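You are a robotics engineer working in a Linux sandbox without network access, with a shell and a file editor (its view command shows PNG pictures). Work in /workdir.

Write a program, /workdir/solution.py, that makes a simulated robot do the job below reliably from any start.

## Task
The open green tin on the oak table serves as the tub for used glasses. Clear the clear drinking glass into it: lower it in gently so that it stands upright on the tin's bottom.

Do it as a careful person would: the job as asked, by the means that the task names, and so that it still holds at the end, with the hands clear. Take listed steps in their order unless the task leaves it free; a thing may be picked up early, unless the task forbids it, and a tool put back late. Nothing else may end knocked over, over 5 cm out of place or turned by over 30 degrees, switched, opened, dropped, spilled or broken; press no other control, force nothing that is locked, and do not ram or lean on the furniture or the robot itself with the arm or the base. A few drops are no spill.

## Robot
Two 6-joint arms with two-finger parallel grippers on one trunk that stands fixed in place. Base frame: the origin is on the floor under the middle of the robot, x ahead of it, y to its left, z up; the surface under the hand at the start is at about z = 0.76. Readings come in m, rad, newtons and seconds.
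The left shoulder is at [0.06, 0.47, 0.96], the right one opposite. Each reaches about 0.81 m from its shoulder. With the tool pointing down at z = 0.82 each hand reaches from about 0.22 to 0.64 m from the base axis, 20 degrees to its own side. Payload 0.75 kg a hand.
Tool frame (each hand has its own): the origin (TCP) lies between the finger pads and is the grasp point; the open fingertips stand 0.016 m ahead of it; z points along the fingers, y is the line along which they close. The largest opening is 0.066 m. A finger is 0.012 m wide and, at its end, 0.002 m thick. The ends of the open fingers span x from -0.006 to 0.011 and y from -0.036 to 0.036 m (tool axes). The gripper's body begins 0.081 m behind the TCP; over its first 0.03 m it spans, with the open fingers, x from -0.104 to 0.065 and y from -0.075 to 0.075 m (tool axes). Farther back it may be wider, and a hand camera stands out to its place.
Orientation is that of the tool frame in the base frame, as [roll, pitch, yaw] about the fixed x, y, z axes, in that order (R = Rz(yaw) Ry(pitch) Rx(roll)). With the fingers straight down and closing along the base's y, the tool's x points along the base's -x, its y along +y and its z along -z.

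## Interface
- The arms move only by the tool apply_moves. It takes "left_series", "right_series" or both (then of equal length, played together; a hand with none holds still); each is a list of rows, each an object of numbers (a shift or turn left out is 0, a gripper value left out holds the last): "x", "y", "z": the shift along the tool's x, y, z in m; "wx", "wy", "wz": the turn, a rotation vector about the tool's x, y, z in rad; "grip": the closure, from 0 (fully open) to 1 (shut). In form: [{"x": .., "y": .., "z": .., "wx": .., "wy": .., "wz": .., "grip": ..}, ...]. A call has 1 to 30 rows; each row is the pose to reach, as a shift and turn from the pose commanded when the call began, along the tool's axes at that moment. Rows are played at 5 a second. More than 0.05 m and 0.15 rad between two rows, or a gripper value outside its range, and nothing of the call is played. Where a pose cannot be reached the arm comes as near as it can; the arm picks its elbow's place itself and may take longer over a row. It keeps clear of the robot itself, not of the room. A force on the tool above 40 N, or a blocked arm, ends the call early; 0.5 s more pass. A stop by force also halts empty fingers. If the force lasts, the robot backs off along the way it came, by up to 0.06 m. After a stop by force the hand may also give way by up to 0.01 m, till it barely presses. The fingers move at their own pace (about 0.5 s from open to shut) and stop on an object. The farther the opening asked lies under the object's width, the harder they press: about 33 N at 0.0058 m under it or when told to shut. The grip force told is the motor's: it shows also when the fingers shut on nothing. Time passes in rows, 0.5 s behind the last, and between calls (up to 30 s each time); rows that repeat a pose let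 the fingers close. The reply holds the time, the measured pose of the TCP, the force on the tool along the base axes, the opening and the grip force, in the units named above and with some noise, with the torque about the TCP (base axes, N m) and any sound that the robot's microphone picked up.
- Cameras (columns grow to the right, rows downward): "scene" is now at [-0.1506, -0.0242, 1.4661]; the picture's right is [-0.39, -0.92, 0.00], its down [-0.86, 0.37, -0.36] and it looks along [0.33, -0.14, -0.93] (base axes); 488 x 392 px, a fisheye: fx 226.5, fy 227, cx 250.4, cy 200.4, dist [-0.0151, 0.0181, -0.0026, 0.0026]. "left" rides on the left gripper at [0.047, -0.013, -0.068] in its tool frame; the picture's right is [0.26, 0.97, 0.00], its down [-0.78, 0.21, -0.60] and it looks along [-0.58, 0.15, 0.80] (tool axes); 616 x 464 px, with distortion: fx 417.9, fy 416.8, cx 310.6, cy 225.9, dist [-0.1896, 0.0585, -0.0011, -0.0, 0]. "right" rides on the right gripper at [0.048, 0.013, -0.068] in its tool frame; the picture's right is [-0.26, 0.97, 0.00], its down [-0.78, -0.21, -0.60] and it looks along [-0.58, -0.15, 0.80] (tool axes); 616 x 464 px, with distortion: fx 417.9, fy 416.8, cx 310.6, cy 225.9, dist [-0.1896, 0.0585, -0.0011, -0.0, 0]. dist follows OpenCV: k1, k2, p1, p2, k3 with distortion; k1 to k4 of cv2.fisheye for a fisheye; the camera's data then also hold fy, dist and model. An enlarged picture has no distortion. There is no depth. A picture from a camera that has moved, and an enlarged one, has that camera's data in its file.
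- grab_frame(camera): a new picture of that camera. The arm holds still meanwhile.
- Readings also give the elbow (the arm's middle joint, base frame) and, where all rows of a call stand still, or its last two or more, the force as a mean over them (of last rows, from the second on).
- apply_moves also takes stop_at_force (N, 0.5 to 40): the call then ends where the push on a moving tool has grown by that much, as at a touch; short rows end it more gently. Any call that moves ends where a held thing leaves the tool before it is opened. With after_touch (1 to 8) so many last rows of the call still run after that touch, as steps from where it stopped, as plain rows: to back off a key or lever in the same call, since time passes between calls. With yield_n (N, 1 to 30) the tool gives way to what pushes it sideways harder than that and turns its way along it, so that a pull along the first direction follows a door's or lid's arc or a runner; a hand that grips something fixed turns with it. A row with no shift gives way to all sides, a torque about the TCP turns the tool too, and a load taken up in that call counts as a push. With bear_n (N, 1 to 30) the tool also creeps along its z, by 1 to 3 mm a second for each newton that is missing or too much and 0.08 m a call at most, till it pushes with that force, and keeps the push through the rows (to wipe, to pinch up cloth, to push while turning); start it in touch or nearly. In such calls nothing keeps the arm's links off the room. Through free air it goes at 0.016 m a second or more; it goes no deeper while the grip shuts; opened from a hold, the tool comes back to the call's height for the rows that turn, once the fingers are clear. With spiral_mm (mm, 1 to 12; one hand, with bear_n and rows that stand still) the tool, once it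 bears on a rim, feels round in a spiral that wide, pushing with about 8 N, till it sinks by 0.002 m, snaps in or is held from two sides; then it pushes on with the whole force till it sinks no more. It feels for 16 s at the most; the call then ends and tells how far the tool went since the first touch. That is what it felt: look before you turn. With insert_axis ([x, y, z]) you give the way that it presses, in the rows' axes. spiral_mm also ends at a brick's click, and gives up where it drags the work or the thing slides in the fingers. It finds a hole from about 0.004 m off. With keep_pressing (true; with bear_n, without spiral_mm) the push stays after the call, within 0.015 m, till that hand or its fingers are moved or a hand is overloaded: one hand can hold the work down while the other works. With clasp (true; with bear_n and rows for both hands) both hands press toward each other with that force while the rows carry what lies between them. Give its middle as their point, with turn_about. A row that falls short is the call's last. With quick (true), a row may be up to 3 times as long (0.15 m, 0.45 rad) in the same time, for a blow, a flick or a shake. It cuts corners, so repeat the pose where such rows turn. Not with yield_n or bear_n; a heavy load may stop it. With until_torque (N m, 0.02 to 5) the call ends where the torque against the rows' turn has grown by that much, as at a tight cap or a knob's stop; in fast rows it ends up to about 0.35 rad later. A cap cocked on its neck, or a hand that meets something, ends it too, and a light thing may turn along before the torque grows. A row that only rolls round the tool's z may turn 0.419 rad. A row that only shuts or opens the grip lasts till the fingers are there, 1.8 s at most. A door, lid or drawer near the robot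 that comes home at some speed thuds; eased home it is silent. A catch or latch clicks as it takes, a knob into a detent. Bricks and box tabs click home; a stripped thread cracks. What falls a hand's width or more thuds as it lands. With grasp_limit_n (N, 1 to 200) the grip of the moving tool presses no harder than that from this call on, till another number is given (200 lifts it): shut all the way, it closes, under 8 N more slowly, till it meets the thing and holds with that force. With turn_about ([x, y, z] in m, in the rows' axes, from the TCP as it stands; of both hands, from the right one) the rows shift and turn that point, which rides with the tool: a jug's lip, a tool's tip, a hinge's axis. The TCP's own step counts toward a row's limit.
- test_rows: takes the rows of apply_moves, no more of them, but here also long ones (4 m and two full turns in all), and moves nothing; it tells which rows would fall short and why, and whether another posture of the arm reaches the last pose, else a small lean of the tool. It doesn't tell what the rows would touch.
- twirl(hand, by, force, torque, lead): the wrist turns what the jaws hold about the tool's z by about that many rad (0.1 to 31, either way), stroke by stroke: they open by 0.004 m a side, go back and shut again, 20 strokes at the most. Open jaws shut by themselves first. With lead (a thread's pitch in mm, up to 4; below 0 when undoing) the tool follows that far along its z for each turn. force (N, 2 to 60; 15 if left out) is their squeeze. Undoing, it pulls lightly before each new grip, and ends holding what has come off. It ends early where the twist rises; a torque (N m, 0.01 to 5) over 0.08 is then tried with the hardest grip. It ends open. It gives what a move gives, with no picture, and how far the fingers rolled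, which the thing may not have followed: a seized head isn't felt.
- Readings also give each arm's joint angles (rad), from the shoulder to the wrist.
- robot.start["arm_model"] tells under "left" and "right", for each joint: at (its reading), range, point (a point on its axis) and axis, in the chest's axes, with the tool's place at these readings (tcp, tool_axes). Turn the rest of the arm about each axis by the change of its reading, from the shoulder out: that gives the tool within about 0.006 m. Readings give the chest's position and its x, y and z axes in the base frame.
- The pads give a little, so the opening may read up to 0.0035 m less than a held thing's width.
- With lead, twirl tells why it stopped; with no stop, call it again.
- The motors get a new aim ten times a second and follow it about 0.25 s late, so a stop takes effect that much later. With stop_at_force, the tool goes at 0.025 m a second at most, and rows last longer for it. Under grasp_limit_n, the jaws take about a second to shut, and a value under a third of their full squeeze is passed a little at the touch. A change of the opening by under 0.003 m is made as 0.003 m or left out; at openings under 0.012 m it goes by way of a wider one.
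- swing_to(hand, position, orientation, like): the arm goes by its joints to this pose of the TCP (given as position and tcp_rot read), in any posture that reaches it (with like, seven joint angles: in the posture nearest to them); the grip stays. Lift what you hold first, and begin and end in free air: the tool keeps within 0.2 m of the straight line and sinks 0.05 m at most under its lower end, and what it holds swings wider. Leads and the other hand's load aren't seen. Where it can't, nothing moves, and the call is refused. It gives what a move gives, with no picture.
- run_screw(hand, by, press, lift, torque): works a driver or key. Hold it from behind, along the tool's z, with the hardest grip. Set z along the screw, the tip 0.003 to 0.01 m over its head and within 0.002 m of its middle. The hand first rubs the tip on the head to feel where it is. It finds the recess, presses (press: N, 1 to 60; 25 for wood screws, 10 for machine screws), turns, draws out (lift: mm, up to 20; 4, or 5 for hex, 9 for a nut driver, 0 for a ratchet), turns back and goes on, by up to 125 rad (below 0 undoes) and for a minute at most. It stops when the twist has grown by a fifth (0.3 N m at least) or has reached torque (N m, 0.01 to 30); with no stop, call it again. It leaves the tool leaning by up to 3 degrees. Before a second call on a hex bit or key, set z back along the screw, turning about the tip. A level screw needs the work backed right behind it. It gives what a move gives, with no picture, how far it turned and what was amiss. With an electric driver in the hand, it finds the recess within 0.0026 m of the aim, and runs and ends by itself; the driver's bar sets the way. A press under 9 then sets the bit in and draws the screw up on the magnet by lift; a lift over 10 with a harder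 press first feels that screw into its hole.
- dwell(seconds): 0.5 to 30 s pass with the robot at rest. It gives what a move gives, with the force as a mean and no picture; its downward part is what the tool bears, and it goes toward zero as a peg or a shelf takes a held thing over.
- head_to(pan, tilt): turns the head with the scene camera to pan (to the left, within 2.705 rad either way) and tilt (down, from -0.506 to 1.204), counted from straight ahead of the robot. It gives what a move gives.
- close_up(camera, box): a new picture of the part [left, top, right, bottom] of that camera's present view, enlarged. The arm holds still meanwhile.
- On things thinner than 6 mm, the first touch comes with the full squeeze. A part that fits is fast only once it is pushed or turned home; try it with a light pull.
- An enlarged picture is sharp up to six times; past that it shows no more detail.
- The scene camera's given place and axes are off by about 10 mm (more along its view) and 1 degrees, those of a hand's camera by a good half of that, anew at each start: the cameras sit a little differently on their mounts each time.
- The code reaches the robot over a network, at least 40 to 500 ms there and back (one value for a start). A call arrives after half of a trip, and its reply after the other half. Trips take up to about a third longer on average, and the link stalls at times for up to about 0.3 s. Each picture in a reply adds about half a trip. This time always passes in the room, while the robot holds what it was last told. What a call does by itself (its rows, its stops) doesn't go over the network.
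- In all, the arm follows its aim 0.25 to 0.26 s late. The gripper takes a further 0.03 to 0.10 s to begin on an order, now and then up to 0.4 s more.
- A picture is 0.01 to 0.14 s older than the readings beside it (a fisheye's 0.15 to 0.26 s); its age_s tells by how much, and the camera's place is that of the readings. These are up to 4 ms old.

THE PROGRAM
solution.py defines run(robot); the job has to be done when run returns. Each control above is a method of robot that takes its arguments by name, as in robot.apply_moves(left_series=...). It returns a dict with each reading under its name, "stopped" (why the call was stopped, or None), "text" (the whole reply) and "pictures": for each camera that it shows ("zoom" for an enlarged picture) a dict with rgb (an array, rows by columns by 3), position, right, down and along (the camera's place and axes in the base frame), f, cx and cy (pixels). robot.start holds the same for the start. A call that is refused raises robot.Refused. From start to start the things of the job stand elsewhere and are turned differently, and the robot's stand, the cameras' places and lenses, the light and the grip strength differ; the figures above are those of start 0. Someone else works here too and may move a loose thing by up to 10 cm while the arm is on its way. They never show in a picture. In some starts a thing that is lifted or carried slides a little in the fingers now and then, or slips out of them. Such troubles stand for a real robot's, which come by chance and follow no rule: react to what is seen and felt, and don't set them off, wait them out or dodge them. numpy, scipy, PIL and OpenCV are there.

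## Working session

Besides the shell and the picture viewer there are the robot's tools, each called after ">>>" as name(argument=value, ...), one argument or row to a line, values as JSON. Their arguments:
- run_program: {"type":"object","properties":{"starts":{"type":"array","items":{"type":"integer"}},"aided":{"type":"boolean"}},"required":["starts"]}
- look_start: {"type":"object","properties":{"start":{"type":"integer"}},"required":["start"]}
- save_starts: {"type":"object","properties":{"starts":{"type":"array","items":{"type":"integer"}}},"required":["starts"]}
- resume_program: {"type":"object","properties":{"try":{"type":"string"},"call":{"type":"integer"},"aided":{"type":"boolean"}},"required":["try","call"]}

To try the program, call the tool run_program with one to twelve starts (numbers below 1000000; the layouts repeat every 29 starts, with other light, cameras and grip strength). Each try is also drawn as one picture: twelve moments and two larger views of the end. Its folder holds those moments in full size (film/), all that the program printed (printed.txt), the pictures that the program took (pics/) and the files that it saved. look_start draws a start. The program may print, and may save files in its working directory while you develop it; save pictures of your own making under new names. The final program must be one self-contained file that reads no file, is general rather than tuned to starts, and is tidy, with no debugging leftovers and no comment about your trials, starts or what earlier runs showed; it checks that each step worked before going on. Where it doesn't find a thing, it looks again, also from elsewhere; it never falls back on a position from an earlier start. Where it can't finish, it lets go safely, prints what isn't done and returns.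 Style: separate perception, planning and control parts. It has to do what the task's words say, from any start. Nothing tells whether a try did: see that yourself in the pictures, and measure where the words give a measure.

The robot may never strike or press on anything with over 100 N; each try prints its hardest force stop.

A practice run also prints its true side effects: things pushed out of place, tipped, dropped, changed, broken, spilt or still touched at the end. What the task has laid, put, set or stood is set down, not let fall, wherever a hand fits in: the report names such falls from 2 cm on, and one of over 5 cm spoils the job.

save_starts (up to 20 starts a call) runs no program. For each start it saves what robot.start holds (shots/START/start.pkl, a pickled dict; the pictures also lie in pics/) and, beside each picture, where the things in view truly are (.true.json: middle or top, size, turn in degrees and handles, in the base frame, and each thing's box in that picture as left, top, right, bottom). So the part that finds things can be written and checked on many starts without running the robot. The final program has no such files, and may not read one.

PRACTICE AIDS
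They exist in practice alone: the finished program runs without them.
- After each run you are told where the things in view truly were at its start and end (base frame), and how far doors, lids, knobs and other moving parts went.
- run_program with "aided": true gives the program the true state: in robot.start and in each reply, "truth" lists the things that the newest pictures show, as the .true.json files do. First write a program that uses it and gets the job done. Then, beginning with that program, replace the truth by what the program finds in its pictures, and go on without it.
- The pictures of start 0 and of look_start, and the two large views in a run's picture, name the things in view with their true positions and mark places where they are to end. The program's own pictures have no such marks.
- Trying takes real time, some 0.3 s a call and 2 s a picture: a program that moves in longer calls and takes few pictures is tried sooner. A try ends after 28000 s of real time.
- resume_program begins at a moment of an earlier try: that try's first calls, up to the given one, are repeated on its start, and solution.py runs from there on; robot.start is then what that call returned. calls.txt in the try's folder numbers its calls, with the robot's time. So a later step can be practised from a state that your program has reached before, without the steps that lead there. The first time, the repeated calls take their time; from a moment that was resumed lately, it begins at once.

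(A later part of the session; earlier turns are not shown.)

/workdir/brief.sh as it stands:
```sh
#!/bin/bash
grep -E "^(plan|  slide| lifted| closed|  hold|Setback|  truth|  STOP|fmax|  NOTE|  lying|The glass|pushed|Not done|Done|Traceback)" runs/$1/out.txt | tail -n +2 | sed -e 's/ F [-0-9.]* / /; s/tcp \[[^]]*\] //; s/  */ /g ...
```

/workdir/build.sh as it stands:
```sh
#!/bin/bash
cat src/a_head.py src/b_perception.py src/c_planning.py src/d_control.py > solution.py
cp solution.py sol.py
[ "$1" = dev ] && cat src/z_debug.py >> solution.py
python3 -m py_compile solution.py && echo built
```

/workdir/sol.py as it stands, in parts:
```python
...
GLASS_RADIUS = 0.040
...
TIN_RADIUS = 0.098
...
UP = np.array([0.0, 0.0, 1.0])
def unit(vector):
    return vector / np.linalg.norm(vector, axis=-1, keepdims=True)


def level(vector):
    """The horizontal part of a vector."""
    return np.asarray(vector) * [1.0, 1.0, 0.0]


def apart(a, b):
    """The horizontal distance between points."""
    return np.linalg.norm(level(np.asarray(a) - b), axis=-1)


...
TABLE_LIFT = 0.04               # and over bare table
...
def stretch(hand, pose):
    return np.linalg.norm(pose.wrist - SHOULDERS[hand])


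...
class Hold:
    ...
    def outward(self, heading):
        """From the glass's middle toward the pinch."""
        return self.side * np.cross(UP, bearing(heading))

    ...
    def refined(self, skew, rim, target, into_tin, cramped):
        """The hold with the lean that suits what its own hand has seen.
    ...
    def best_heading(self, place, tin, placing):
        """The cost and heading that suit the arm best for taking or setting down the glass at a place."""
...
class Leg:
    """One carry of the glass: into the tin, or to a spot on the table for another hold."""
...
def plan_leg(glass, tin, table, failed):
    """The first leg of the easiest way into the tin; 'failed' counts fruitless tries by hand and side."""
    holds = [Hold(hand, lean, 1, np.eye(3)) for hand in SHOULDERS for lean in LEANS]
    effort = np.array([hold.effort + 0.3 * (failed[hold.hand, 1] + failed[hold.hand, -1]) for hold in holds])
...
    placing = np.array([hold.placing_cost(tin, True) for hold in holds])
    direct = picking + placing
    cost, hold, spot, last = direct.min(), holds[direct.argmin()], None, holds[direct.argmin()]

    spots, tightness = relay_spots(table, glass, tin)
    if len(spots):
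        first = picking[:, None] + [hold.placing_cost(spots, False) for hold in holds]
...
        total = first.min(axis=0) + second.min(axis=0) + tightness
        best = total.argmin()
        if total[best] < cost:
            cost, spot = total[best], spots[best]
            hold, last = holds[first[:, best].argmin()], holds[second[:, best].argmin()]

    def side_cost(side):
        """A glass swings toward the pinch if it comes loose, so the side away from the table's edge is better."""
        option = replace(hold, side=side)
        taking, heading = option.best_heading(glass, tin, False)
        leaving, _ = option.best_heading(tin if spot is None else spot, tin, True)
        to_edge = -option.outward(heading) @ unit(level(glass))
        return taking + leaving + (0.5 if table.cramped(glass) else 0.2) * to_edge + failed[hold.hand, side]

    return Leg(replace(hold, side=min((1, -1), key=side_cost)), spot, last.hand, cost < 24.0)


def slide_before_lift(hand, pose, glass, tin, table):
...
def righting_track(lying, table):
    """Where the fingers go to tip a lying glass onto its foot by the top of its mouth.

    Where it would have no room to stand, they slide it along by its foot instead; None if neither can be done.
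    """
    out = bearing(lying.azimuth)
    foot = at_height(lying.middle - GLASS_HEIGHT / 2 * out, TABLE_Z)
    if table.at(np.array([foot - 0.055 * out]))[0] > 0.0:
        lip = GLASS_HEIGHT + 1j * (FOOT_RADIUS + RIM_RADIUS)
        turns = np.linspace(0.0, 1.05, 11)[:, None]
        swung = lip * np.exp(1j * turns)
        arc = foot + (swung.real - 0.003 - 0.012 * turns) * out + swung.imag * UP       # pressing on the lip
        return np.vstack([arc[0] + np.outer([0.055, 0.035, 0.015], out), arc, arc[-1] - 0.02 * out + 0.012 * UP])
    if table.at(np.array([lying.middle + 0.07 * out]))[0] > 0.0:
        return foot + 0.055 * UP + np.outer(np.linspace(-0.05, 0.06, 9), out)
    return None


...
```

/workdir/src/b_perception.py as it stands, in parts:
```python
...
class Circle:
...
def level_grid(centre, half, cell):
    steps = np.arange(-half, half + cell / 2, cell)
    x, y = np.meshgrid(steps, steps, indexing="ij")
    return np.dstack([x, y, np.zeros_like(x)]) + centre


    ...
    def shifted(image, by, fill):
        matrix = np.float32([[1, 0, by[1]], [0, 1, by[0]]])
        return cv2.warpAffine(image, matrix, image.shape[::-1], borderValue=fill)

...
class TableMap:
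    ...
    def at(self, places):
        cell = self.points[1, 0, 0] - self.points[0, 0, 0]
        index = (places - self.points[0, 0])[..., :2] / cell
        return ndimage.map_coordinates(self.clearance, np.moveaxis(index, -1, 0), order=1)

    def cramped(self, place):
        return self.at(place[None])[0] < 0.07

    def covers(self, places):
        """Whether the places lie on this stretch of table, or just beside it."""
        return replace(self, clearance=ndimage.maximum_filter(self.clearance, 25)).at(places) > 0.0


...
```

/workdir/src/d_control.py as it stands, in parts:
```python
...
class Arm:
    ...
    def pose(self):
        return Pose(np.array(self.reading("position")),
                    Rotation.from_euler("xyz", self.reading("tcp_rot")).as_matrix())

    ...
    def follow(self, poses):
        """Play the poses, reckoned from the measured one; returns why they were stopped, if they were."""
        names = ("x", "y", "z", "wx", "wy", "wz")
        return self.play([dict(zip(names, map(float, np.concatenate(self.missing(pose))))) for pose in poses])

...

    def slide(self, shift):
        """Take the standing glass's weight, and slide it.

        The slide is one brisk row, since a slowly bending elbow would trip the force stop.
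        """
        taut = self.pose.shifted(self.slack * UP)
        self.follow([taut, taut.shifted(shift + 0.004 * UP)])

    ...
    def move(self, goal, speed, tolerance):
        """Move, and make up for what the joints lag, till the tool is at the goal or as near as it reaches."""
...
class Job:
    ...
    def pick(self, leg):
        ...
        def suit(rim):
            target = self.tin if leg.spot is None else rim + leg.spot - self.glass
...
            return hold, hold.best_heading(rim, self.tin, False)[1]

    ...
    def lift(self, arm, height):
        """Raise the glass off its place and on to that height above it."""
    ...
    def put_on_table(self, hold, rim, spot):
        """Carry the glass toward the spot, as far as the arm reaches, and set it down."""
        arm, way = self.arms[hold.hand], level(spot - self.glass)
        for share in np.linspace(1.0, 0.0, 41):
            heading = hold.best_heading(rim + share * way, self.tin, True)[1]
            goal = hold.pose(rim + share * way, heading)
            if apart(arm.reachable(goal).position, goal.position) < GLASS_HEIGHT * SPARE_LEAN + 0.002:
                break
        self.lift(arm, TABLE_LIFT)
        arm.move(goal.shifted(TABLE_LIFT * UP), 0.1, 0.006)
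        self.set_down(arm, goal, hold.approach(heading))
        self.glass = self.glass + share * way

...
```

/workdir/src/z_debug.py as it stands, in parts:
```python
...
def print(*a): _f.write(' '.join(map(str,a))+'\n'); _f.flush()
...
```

```bash
cd /workdir && python3 - <<'EOF'
def sub(path, old, new):
    s=open(path).read(); assert s.count(old)==1,(path,old,s.count(old)); open(path,'w').write(s.replace(old,new))
H,P,C,D='src/a_head.py','src/b_perception.py','src/c_planning.py','src/d_control.py'
s=open(C).read()
a=s.index('    def side_cost(side):'); b=s.index('    return Leg(replace(hold')
s=s[:a]+'''    def side_cost(side):
        """A glass swings toward the pinch if it comes loose, so there should be table or the tin on that side."""
        option = replace(hold, side=side)
        taking, heading = option.best_heading(glass, tin, False)
        leaving, _ = option.best_heading(tin if spot is None else spot, tin, True)
        landing = glass + 0.08 * option.outward(heading)
        unsafe = table.at(landing) == 0.0 and apart(landing, tin) > TIN_RADIUS + GLASS_RADIUS
        inboard = option.outward(heading) @ unit(level(glass))
        return taking + leaving + 0.9 * unsafe - 0.2 * inboard + failed[hold.hand, side]

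'''+s[b:]
s=s.replace('table.at(np.array([foot - 0.055 * out]))[0]','table.at(foot - 0.055 * out)').replace('table.at(np.array([lying.middle + 0.07 * out]))[0]','table.at(lying.middle + 0.07 * out)')
open(C,'w').write(s)
sub(P,'''        return ndimage.map_coordinates(self.clearance, np.moveaxis(index, -1, 0), order=1)

    def cramped(self, place):
        return self.at(place[None])[0] < 0.07
''','''        return ndimage.map_coordinates(self.clearance, np.moveaxis(index, -1, 0)[..., None], order=1)[..., 0]
''')
sub(D,'''            hold = leg.hold.refined(arm.skew, rim, target, leg.spot is None, self.table.cramped(self.glass))
''','''            hold = leg.hold.refined(arm.skew, rim, target, leg.spot is None, self.table.at(self.glass) < 0.07)
''')
sub(D,'''    def slide(self, shift):
''','''    def relax(self):
        """Undo the shoulder's pull after a lift, which would raise the hand further as the elbow straightens."""
        self.follow([self.pose.shifted(min(self.slack - 0.028, 0.0) * UP)])

    def slide(self, shift):
''')
sub(D,'''        self.lift(arm, TABLE_LIFT)
        arm.move(goal.shifted''','''        self.lift(arm, TABLE_LIFT)
        if stretch(hold.hand, goal) > stretch(hold.hand, arm.true_pose) + 0.015:
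            arm.relax()
        arm.move(goal.shifted''')
EOF
./build.sh dev; python3 -c "
from sol import *
t=TableMap(level_grid(np.zeros(3),0.1,0.004),np.ones((51,51)))
print(repr(t.at(np.zeros(3))),t.at(np.zeros((4,3))),t.at(np.zeros((2,2,3))).shape,t.at(np.zeros((0,3))).shape,t.covers(np.ones(3)))"
```

```text
built
array(1.) [1. 1. 1. 1.] (2, 2) (0,) False
```

>>> run_program(
  starts=[2,60,205,1046,31,15,73,4],
  aided=true,
)

```text
start 2: the program ran to its end; ended at 172 s after 238 calls; force stops 0; side effects: none; picture: runs/041_start2/film.png
truly, at the start (base frame, m): tumbler middle [0.705, -0.156, 0.806], turned 67.0 degrees; games tin middle [0.683, 0.189, 0.802], turned 144.0 degrees
truly, at the end (base frame, m): tumbler middle [0.634, -0.06, 0.798], turned 19.0 degrees; games tin middle [0.683, 0.189, 0.802], turned 144.0 degrees
truly, parts that move: right table drawer slides from 0 (shut) to 330 (open) mm: 0 at the start, 0 to 0 on the way, 0 at the end

start 60: the program ran to its end; ended at 313 s after 354 calls; force stops 0; side effects: tumbler was dropped, not set down; picture: runs/041_start60/film.png
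truly, at the start (base frame, m): tumbler middle [0.705, -0.156, 0.806], turned 67.0 degrees; games tin middle [0.683, 0.189, 0.802], turned 144.0 degrees
truly, at the end (base frame, m): tumbler middle [0.434, 0.131, 0.038], turned -64.0 degrees; games tin middle [0.684, 0.191, 0.802], turned 144.0 degrees
truly, parts that move: right table drawer slides from 0 (shut) to 330 (open) mm: 0 at the start, 0 to 0 on the way, 0 at the end; remote power key slides from 0 (shut) to 2 (open) mm: -0 at the start, -0 to -0 on the way, -0 at the end; remote louder key slides from 0 (shut) to 2 (open) mm: -0 at the start, -0 to -0 on the way, -0 at the end; remote channel key slides from 0 (shut) to 2 (open) mm: -0 at the start, -0 to -0 on the way, -0 at the end; remote quieter key slides from 0 (shut) to 2 (open) mm: -0 at the start, -0 to -0 on the way, -0 at the end; left table drawer slides from 0 (shut) to 330 (open) mm: 0 at the start, 0 to 0 on the way, 0 at the end; remote mute key slides from 0 (shut) to 2 (open) mm: -0 at the start, -0 to -0 on the way, -0 at the end

start 205: the program ran to its end; ended at 142 s after 131 calls; force stops 0; side effects: none; picture: runs/041_start205/film.png
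truly, at the start (base frame, m): tumbler middle [0.705, -0.156, 0.806], turned 67.0 degrees; games tin middle [0.683, 0.189, 0.802], turned 144.0 degrees
truly, at the end (base frame, m): tumbler middle [0.651, 0.198, 0.81], turned 57.0 degrees; games tin middle [0.683, 0.189, 0.802], turned 144.0 degrees
truly, parts that move: right table drawer slides from 0 (shut) to 330 (open) mm: 0 at the start, 0 to 0 on the way, 0 at the end; remote power key slides from 0 (shut) to 2 (open) mm: -0 at the start, -0 to -0 on the way, -0 at the end; remote louder key slides from 0 (shut) to 2 (open) mm: -0 at the start, -0 to -0 on the way, -0 at the end; left table drawer slides from 0 (shut) to 330 (open) mm: 0 at the start, 0 to 0 on the way, 0 at the end; remote channel key slides from 0 (shut) to 2 (open) mm: -0 at the start, -0 to -0 on the way, -0 at the end; remote quieter key slides from 0 (shut) to 2 (open) mm: -0 at the start, -0 to -0 on the way, -0 at the end; remote mute key slides from 0 (shut) to 2 (open) mm: -0 at the start, -0 to -0 on the way, -0 at the end

start 1046: the program ran to its end; ended at 209 s after 145 calls; force stops 0; side effects: none; picture: runs/041_start1046/film.png
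truly, at the start (base frame, m): tumbler middle [0.705, -0.156, 0.806], turned 67.0 degrees; games tin middle [0.683, 0.189, 0.802], turned 144.0 degrees
truly, at the end (base frame, m): tumbler middle [0.647, 0.201, 0.81], turned 82.0 degrees; games tin middle [0.683, 0.189, 0.802], turned 144.0 degrees
truly, parts that move: right table drawer slides from 0 (shut) to 330 (open) mm: 0 at the start, 0 to 0 on the way, 0 at the end; remote power key slides from 0 (shut) to 2 (open) mm: -0 at the start, -0 to -0 on the way, -0 at the end; remote louder key slides from 0 (shut) to 2 (open) mm: -0 at the start, -0 to -0 on the way, -0 at the end; remote channel key slides from 0 (shut) to 2 (open) mm: -0 at the start, -0 to -0 on the way, -0 at the end; remote quieter key slides from 0 (shut) to 2 (open) mm: -0 at the start, -0 to -0 on the way, -0 at the end; remote mute key slides from 0 (shut) to 2 (open) mm: -0 at the start, -0 to -0 on the way, -0 at the end; left table drawer slides from 0 (shut) to 330 (open) mm: 0 at the start, 0 to 0 on the way, 0 at the end

start 31: the program ran to its end; ended at 144 s after 113 calls; force stops 0; side effects: none; picture: runs/041_start31/film.png
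truly, at the start (base frame, m): tumbler middle [0.705, -0.156, 0.806], turned 67.0 degrees; games tin middle [0.683, 0.189, 0.802], turned 144.0 degrees
truly, at the end (base frame, m): tumbler middle [0.658, 0.206, 0.81], turned 99.0 degrees; games tin middle [0.683, 0.19, 0.802], turned 145.0 degrees
truly, parts that move: right table drawer slides from 0 (shut) to 330 (open) mm: 0 at the start, 0 to 0 on the way, 0 at the end; remote power key slides from 0 (shut) to 2 (open) mm: -0 at the start, -0 to -0 on the way, -0 at the end; remote louder key slides from 0 (shut) to 2 (open) mm: -0 at the start, -0 to -0 on the way, -0 at the end; remote channel key slides from 0 (shut) to 2 (open) mm: -0 at the start, -0 to -0 on the way, -0 at the end; remote quieter key slides from 0 (shut) to 2 (open) mm: -0 at the start, -0 to -0 on the way, -0 at the end; remote mute key slides from 0 (shut) to 2 (open) mm: -0 at the start, -0 to -0 on the way, -0 at the end; left table drawer slides from 0 (shut) to 330 (open) mm: 0 at the start, 0 to 0 on the way, 0 at the end

start 15: the program ran to its end; ended at 125 s after 110 calls; force stops 0; side effects: none; picture: runs/041_start15/film.png
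truly, at the start (base frame, m): tumbler middle [0.675, -0.151, 0.806], turned 40.0 degrees; games tin middle [0.681, 0.223, 0.802], turned 129.0 degrees
truly, at the end (base frame, m): tumbler middle [0.658, 0.24, 0.81], turned 57.0 degrees; games tin middle [0.681, 0.223, 0.802], turned 129.0 degrees
truly, parts that move: remote power key slides from 0 (shut) to 2 (open) mm: -0 at the start, -0 to -0 on the way, -0 at the end; right table drawer slides from 0 (shut) to 330 (open) mm: 0 at the start, 0 to 0 on the way, 0 at the end; remote louder key slides from 0 (shut) to 2 (open) mm: -0 at the start, -0 to -0 on the way, -0 at the end; remote quieter key slides from 0 (shut) to 2 (open) mm: -0 at the start, -0 to -0 on the way, -0 at the end; remote channel key slides from 0 (shut) to 2 (open) mm: -0 at the start, -0 to -0 on the way, -0 at the end; remote mute key slides from 0 (shut) to 2 (open) mm: -0 at the start, -0 to -0 on the way, -0 at the end; left table drawer slides from 0 (shut) to 330 (open) mm: 0 at the start, 0 to 0 on the way, 0 at the end

start 73: the program ran to its end; ended at 135 s after 124 calls; force stops 0; side effects: none; picture: runs/041_start73/film.png
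truly, at the start (base frame, m): tumbler middle [0.675, -0.151, 0.806], turned 40.0 degrees; games tin middle [0.681, 0.223, 0.802], turned 129.0 degrees
truly, at the end (base frame, m): tumbler middle [0.666, 0.236, 0.81], turned 70.0 degrees; games tin middle [0.681, 0.223, 0.802], turned 129.0 degrees
truly, parts that move: remote power key slides from 0 (shut) to 2 (open) mm: -0 at the start, -0 to -0 on the way, -0 at the end; remote louder key slides from 0 (shut) to 2 (open) mm: -0 at the start, -0 to -0 on the way, -0 at the end; right table drawer slides from 0 (shut) to 330 (open) mm: 0 at the start, 0 to 0 on the way, 0 at the end; remote quieter key slides from 0 (shut) to 2 (open) mm: -0 at the start, -0 to -0 on the way, -0 at the end; remote channel key slides from 0 (shut) to 2 (open) mm: -0 at the start, -0 to -0 on the way, -0 at the end; remote mute key slides from 0 (shut) to 2 (open) mm: -0 at the start, -0 to -0 on the way, -0 at the end; left table drawer slides from 0 (shut) to 330 (open) mm: 0 at the start, 0 to 0 on the way, 0 at the end

start 4: the program ran to its end; ended at 130 s after 111 calls; force stops 0; side effects: none; picture: runs/041_start4/film.png
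truly, at the start (base frame, m): tumbler middle [0.503, -0.138, 0.806], turned 89.0 degrees; games tin middle [0.44, 0.14, 0.802], turned 88.0 degrees; remote louder key middle [0.624, 0.37, 0.784], slid to -0.0 (shut 0.0, open 0.002)
truly, at the end (base frame, m): tumbler middle [0.438, 0.146, 0.81], turned 82.0 degrees; games tin middle [0.44, 0.14, 0.802], turned 88.0 degrees; lid middle [0.37, 0.65, 0.777], turned 90.0 degrees
truly, parts that move: remote louder key slides from 0 (shut) to 2 (open) mm: -0 at the start, -0 to -0 on the way, -0 at the end; remote power key slides from 0 (shut) to 2 (open) mm: -0 at the start, -0 to -0 on the way, -0 at the end; remote channel key slides from 0 (shut) to 2 (open) mm: -0 at the start, -0 to -0 on the way, -0 at the end; right table drawer slides from 0 (shut) to 330 (open) mm: 0 at the start, 0 to 0 on the way, 0 at the end; remote quieter key slides from 0 (shut) to 2 (open) mm: -0 at the start, -0 to -0 on the way, -0 at the end; remote mute key slides from 0 (shut) to 2 (open) mm: -0 at the start, -0 to -0 on the way, -0 at the end
```

```bash
cd /workdir && for s in 2 60; do echo == $s; ./brief.sh 041_start$s | uniq | head -24;  grep -B3 STOP runs/041_start$s/moves.txt | cut -c1-140; done; for s in 205 1046 31 15 73 4; do echo == $s; ./brief.sh 041_start$s | grep -E "plan|Setb|truth|stopped"; grep -E "right (slide|lift)" runs/041_start$s/moves.txt | cut -c1-75 | tail -5; done
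```

```text
== 2
plan right 52.5 -1 [626 36 760] left
Setback: the glass is no longer where it was seen.
 truth  [0.673, -0.196, 0.806], yaw': 70.0, 'tilt': 0, 
plan right 45.0 -1 [623 36 760] left
 closed t45.1 gap 0.0067 str 0.547 | glass [ 676 -195 807] tilt 2 foot 0.759 
 hold lean 37.5
 lifted t47.3 gap 0.0066 str 0.555 | glass [ 668 -195 844] tilt 3 foot 0.795 
  stopped in row 12 (right hand): the held thing left the tool; the commanded pose is now the measured one
Setback: the glass slipped out of the fingers.
 truth  [0.634, -0.06, 0.798], yaw': 19.0, 'tilt': 87, 
 lying (array([644, -42, 798]), 108, np.float64(0.58)) truth [0.634, -0.06, 0.798] 19.0
The glass lies on its side.
Setback: the glass lies where it cannot be stood up.
 truth  [0.634, -0.06, 0.798], yaw': 19.0, 'tilt': 87, 
 lying (array([644, -42, 798]), 108, np.float64(0.58)) truth [0.634, -0.06, 0.798] 19.0
The glass lies on its side.
Setback: the glass lies where it cannot be stood up.
 truth  [0.634, -0.06, 0.798], yaw': 19.0, 'tilt': 87, 
Not done: the glass was not lowered to stand in the tin (the glass lies where it cannot be stood up).
fmax 32 END [0.634, -0.06, 0.798] 87 [0.683, 0.189, 0.802]
45.1 right set_opening str 0.547 cmd r 0 z 0 pos [ 686 -215  844] Fr -13.9 Fz 3.6 |F| 14.4 Fb 4.5 gap 0.0067 gf 33.0 
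47.3 right lift str 0.555 cmd r 4 z 75 pos [ 681 -217  879] Fr -3.3 Fz -12.4 |F| 12.8 Fb -11.8 gap 0.0066 gf 33.2 
48.2 right lift str 0.555 cmd r 1 z -28 pos [ 688 -214  883] Fr 13.5 Fz 1.1 |F| 13.6 Fb -0.8 gap 0.0066 gf 32.8 
51.7 right lift str 0.569 cmd r 58 z 4 pos [637 -61 891] Fr 16.1 Fz 1.6 |F| 16.2 Fb -0.4 gap 0.0 gf 26.5 STOP
== 60
plan right 50.0 -1 [617 34 760] left
 closed t31.9 gap 0.0076 str 0.564 | glass [ 708 -159 807] tilt 2 foot 0.759 
 hold lean 47.5
 slide [-20 -10 0] room 0.131
 lifted t34.4 gap 0.0068 str 0.543 | glass [ 681 -173 841] tilt 1 foot 0.794 
plan left 42.5 1 None left
 closed t88.2 gap 0.008 str 0.576 | glass [617 24 809] tilt 5 foot 0.758 
 hold lean 52.5
 slide [-16 42 0] room 0.048
  stopped in row 4 (left hand): the held thing left the tool; the commanded pose is now the measured one
Setback: the glass slipped out of the fingers.
 truth  [0.596, 0.073, 0.806], yaw': 68.0, 'tilt': 0, 
plan left 32.5 1 None left
 closed t118.4 gap 0.0058 str 0.558 | glass [593 73 808] tilt 4 foot 0.759 
 hold lean 37.5
 slide [-10 12 0] room 0.038
  stopped in row 6 (left hand): the held thing left the tool; the commanded pose is now the measured one
 NOTE heard: thud
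Setback: the glass slipped out of the fingers.
 truth  [0.338, 0.022, 0.07], yaw': -44.0, 'tilt': 49, 
 lying None truth [0.434, 0.131, 0.038] -64.0
Setback: the glass is not to be seen on the table.
 truth  [0.434, 0.131, 0.038], yaw': -64.0, 'tilt': 87, 
 lying None truth [0.434, 0.131, 0.038] -64.0
86.9 left set_opening str 0.576 cmd r -0 z -3 pos [656  62 846] Fr -5.5 Fz 8.9 |F| 10.5 Fb 9.1 gap 0.0422 gf 0.6 
88.2 left set_opening str 0.576 cmd r 0 z 0 pos [656  62 845] Fr -0.9 Fz 9.7 |F| 9.7 Fb 9.7 gap 0.008 gf 33.5 
89.3 left slide str 0.545 cmd r -31 z 42 pos [632 101 846] Fr 28.4 Fz -6.7 |F| 29.3 Fb -8.0 gap 0.0072 gf 33.2 
91.4 left slide str 0.546 cmd r 1 z 45 pos [632 109 885] Fr -2.8 Fz -0.1 |F| 2.9 Fb 0.2 gap 0.0 gf 22.7 STOP
--
118.4 left set_opening str 0.558 cmd r 0 z 0 pos [590 127 834] Fr -29.5 Fz 2.6 |F| 29.6 Fb 4.7 gap 0.0058 gf 32.6 
119.6 left slide str 0.550 cmd r -13 z 41 pos [576 138 841] Fr 32.3 Fz -9.2 |F| 33.6 Fb -12.1 gap 0.0054 gf 32.7 
120.9 left slide str 0.550 cmd r 0 z 33 pos [573 142 869] Fr -1.9 Fz -12.0 |F| 12.1 Fb -11.6 gap 0.0052 gf 32.7 
123.1 left slide str 0.555 cmd r -5 z 90 pos [574 143 933] Fr -10.8 Fz -2.4 |F| 11.1 Fb 0.4 gap 0.0 gf 25.9 STOP
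== 205
plan right 47.5 -1 [616 34 760] left
Setback: the glass slipped out of the fingers.
 truth  [0.684, -0.173, 0.807], yaw': 62.0, 'tilt': 1, 
plan right 42.5 1 [615 33 760] left
plan left 40.0 1 None left
32.4 right slide str 0.545 cmd r -24 z 41 pos [ 686 -189  858] Fr 29.6 Fz -
57.7 right slide str 0.546 cmd r -10 z 40 pos [ 642 -136  847] Fr 31.6 Fz -
59.3 right slide str 0.549 cmd r 1 z 37 pos [ 639 -137  878] Fr -2.9 Fz -12
60.2 right slide str 0.548 cmd r 1 z -28 pos [ 645 -135  882] Fr 13.9 Fz 1.
63.9 right slide str 0.582 cmd r 4 z -2 pos [570  40 884] Fr -35.7 Fz -1.4 
== 1046
plan right 47.5 -1 [616 33 760] left
Setback: the glass is no longer where it was seen.
 truth  [0.747, -0.217, 0.806], yaw': 65.0, 'tilt': 0, 
plan right 52.5 -1 [617 34 760] left
  stopped in row 3 (right hand): the held thing left the tool; the commanded pose is now the measured one
Setback: the glass slipped out of the fingers.
 truth  [0.725, -0.236, 0.806], yaw': 57.0, 'tilt': 0, 
plan right 42.5 1 [617 25 760] left
plan left 47.5 1 None left
63.8 right slide str 0.545 cmd r -0 z 36 pos [ 720 -252  897] Fr 7.5 Fz 2.0
97.5 right slide str 0.546 cmd r -12 z 41 pos [ 681 -201  849] Fr 32.9 Fz -
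99.8 right slide str 0.546 cmd r 0 z 36 pos [ 677 -202  879] Fr -2.3 Fz -12
101.4 right slide str 0.546 cmd r 1 z -28 pos [ 683 -200  885] Fr 12.7 Fz 2
106.1 right slide str 0.584 cmd r -27 z -6 pos [585  26 880] Fr -38.1 Fz -1
== 31
plan right 52.5 -1 [621 51 760] left
plan left 42.5 1 None left
38.0 right slide str 0.547 cmd r -26 z 41 pos [ 688 -191  855] Fr 30.9 Fz -
40.0 right slide str 0.546 cmd r 0 z 36 pos [ 683 -193  884] Fr -4.4 Fz -12
41.4 right slide str 0.546 cmd r 1 z -28 pos [ 689 -191  892] Fr 9.3 Fz 1.5
45.3 right slide str 0.584 cmd r 33 z -3 pos [626   5 887] Fr -36.9 Fz -0.6
== 15
plan right 42.5 -1 [617 25 760] left
plan left 42.5 1 None left
34.0 right slide str 0.547 cmd r -9 z 41 pos [ 670 -188  851] Fr 28.4 Fz -8
35.7 right slide str 0.547 cmd r 0 z 36 pos [ 667 -191  883] Fr 2.1 Fz -11.
36.9 right slide str 0.546 cmd r 1 z -28 pos [ 672 -188  885] Fr 6.5 Fz 0.9
40.4 right slide str 0.584 cmd r 48 z 3 pos [626 -18 886] Fr -29.7 Fz -2.1 
== 73
plan right 45.0 -1 [621 33 760] left
Setback: the glass is no longer where it was seen.
 truth  [0.676, -0.085, 0.806], yaw': 42.0, 'tilt': 0, 
plan right 55.0 -1 [622 42 760] left
plan left 40.0 1 None left
46.9 right slide str 0.546 cmd r -25 z 41 pos [ 660 -130  853] Fr 26.6 Fz -
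48.6 right slide str 0.545 cmd r 0 z 37 pos [ 657 -132  887] Fr 3.1 Fz -11.
49.6 right slide str 0.545 cmd r 1 z -28 pos [ 662 -129  893] Fr 7.5 Fz 2.5
52.2 right slide str 0.583 cmd r 43 z -2 pos [632  -6 889] Fr -31.5 Fz 0.2 
== 4
plan right 0.0 -1 [340 -58 760] left
plan left 0.0 1 None left
36.2 right lift str 0.556 cmd r 4 z 77 pos [ 520 -171  859] Fr -0.8 Fz -12.
39.9 right lift str 0.491 cmd r -99 z -11 pos [369 -86 862] Fr 23.5 Fz -5.8
40.8 right lift str 0.489 cmd r -3 z -6 pos [365 -84 859] Fr 20.8 Fz -4.3 |
```

```bash
cd /workdir && ./build.sh && cp -r src src_v6 && cp solution.py final_v6.py; python3 -m pyflakes solution.py 2>/dev/null; awk 'length>120' solution.py | head; wc -l solution.py; diff final_v5.py solution.py | grep '^>' | cut -c3-
```

```text
built
1287 solution.py
def find_lying(view, around, half, table):
    """The best match near 'around' for the glass on its side on the table, or None."""
    scores = np.array([outline_support(view, rough, grid, azimuth) for azimuth in azimuths])
    for index in peaks(scores * table.covers(grid), 3, 8):
        return ndimage.map_coordinates(self.clearance, np.moveaxis(index, -1, 0)[..., None], order=1)[..., 0]

    def covers(self, places):
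        """Whether the places lie on this stretch of table, or just beside it."""
        return replace(self, clearance=ndimage.maximum_filter(self.clearance, 25)).at(places) > 0.0
LIFT_STRETCH = 0.542        # to which the standing glass is drawn in before it is lifted
WORK_OPENING = 0.042            # with which the fingers go onto the wall and leave it
    def least_stretch(self, places, lift=0.0, setback=0.0):
        """The arm's stretch with the glass held over these places, at the best heading."""
        return np.hypot(across, wrist[2] - shoulder[2])

    def picking_cost(self, places):
        return self.strain(self.least_stretch(places), False)
        lift, setback = (TIN_LIFT, self.tin_setback) if into_tin else (0.015, 0.0)
        return self.strain(self.least_stretch(places, lift, setback), True)
    def refined(self, skew, rim, target, into_tin, cramped):
        """The hold with the lean that suits what its own hand has seen.

        A glass in a cramped place has no room to be slid nearer before the lift, so the hand leans more.
        """
        def cost(hold):
            slide = max(hold.least_stretch(rim) - LIFT_STRETCH, 0.0)
            return (hold.effort + 2.0 * hold.picking_cost(rim) + hold.placing_cost(target, into_tin)
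                    + 60.0 * cramped * slide)

        return min((replace(self, lean=lean, skew=skew) for lean in LEANS), key=cost)
        parts = [[PAD_X, self.side * (WORK_OPENING / 2 + 0.01), 0.0], [PAD_X, -self.side * WORK_OPENING / 2, 0.0]]
    picking = effort + [hold.picking_cost(glass) for hold in holds]
        second = (effort + placing)[:, None] + [hold.picking_cost(spots) for hold in holds]
        """A glass swings toward the pinch if it comes loose, so there should be table or the tin on that side."""
        landing = glass + 0.08 * option.outward(heading)
        unsafe = table.at(landing) == 0.0 and apart(landing, tin) > TIN_RADIUS + GLASS_RADIUS
        inboard = option.outward(heading) @ unit(level(glass))
        return taking + leaving + 0.9 * unsafe - 0.2 * inboard + failed[hold.hand, side]
def slide_before_lift(hand, pose, glass, tin, table):
    """The shift of the held glass to where the arm can raise it, back from the table's edge and the tin's wall."""
    shifts = level_grid(np.zeros(3), 0.044, 0.002).reshape(-1, 3)
    shifts = shifts[np.linalg.norm(shifts, axis=1) < 0.045]
    excess = np.linalg.norm(pose.wrist + shifts - SHOULDERS[hand], axis=1) - LIFT_STRETCH
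    room = np.abs(apart(glass + shifts, tin) - TIN_RADIUS) - 0.02
    if not in_tin(glass, tin):
        room = np.minimum(room, table.at(glass + shifts))
    cost = np.linalg.norm(shifts, axis=1) + 20.0 * np.maximum(excess, 0.0) + 3.0 * np.maximum(0.055 - room, 0.0)
    return shifts[cost.argmin()]


    if table.at(foot - 0.055 * out) > 0.0:
    if table.at(lying.middle + 0.07 * out) > 0.0:
    def relax(self):
        """Undo the shoulder's pull after a lift, which would raise the hand further as the elbow straightens."""
        self.follow([self.pose.shifted(min(self.slack - 0.028, 0.0) * UP)])

    def slide(self, shift):
        """Take the standing glass's weight, and slide it.
        taut = self.pose.shifted(self.slack * UP)
        self.follow([taut, taut.shifted(shift + 0.004 * UP)])
    def find_lying(self, likely, table):
        matches = (find_lying(view, tile, 0.14, table) for view, tile in views if view)
            lying = self.head.find_lying(self.glass, self.table)
        raise Impasse("the glass is not to be seen on the table")
            seen = find_lying(arm.view(), expected.middle, 0.06, self.table)
            hold = leg.hold.refined(arm.skew, rim, target, leg.spot is None, self.table.at(self.glass) < 0.07)
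            arm.move(arm.reachable(hold.near_look(rim, heading), PICK_STRETCH), 0.12, 0.005)
        arm.set_opening(WORK_OPENING)
        for _ in range(3):
            glass = self.glass + level(arm.true_pose.position - pinch.position)
            shift = slide_before_lift(arm.hand, arm.pose, glass, self.tin, self.table)
            if np.linalg.norm(shift) < 0.011:
                break
            arm.slide(shift)
        if stretch(hold.hand, goal) > stretch(hold.hand, arm.true_pose) + 0.015:
            arm.relax()
        if seen is None:        # the arm may hide it from here; it is checked again from above
            seen = self.tin
        arm.set_opening(0.014, WORK_OPENING, shift=0.005 * UP)
                    arm.set_opening(WORK_OPENING)
```

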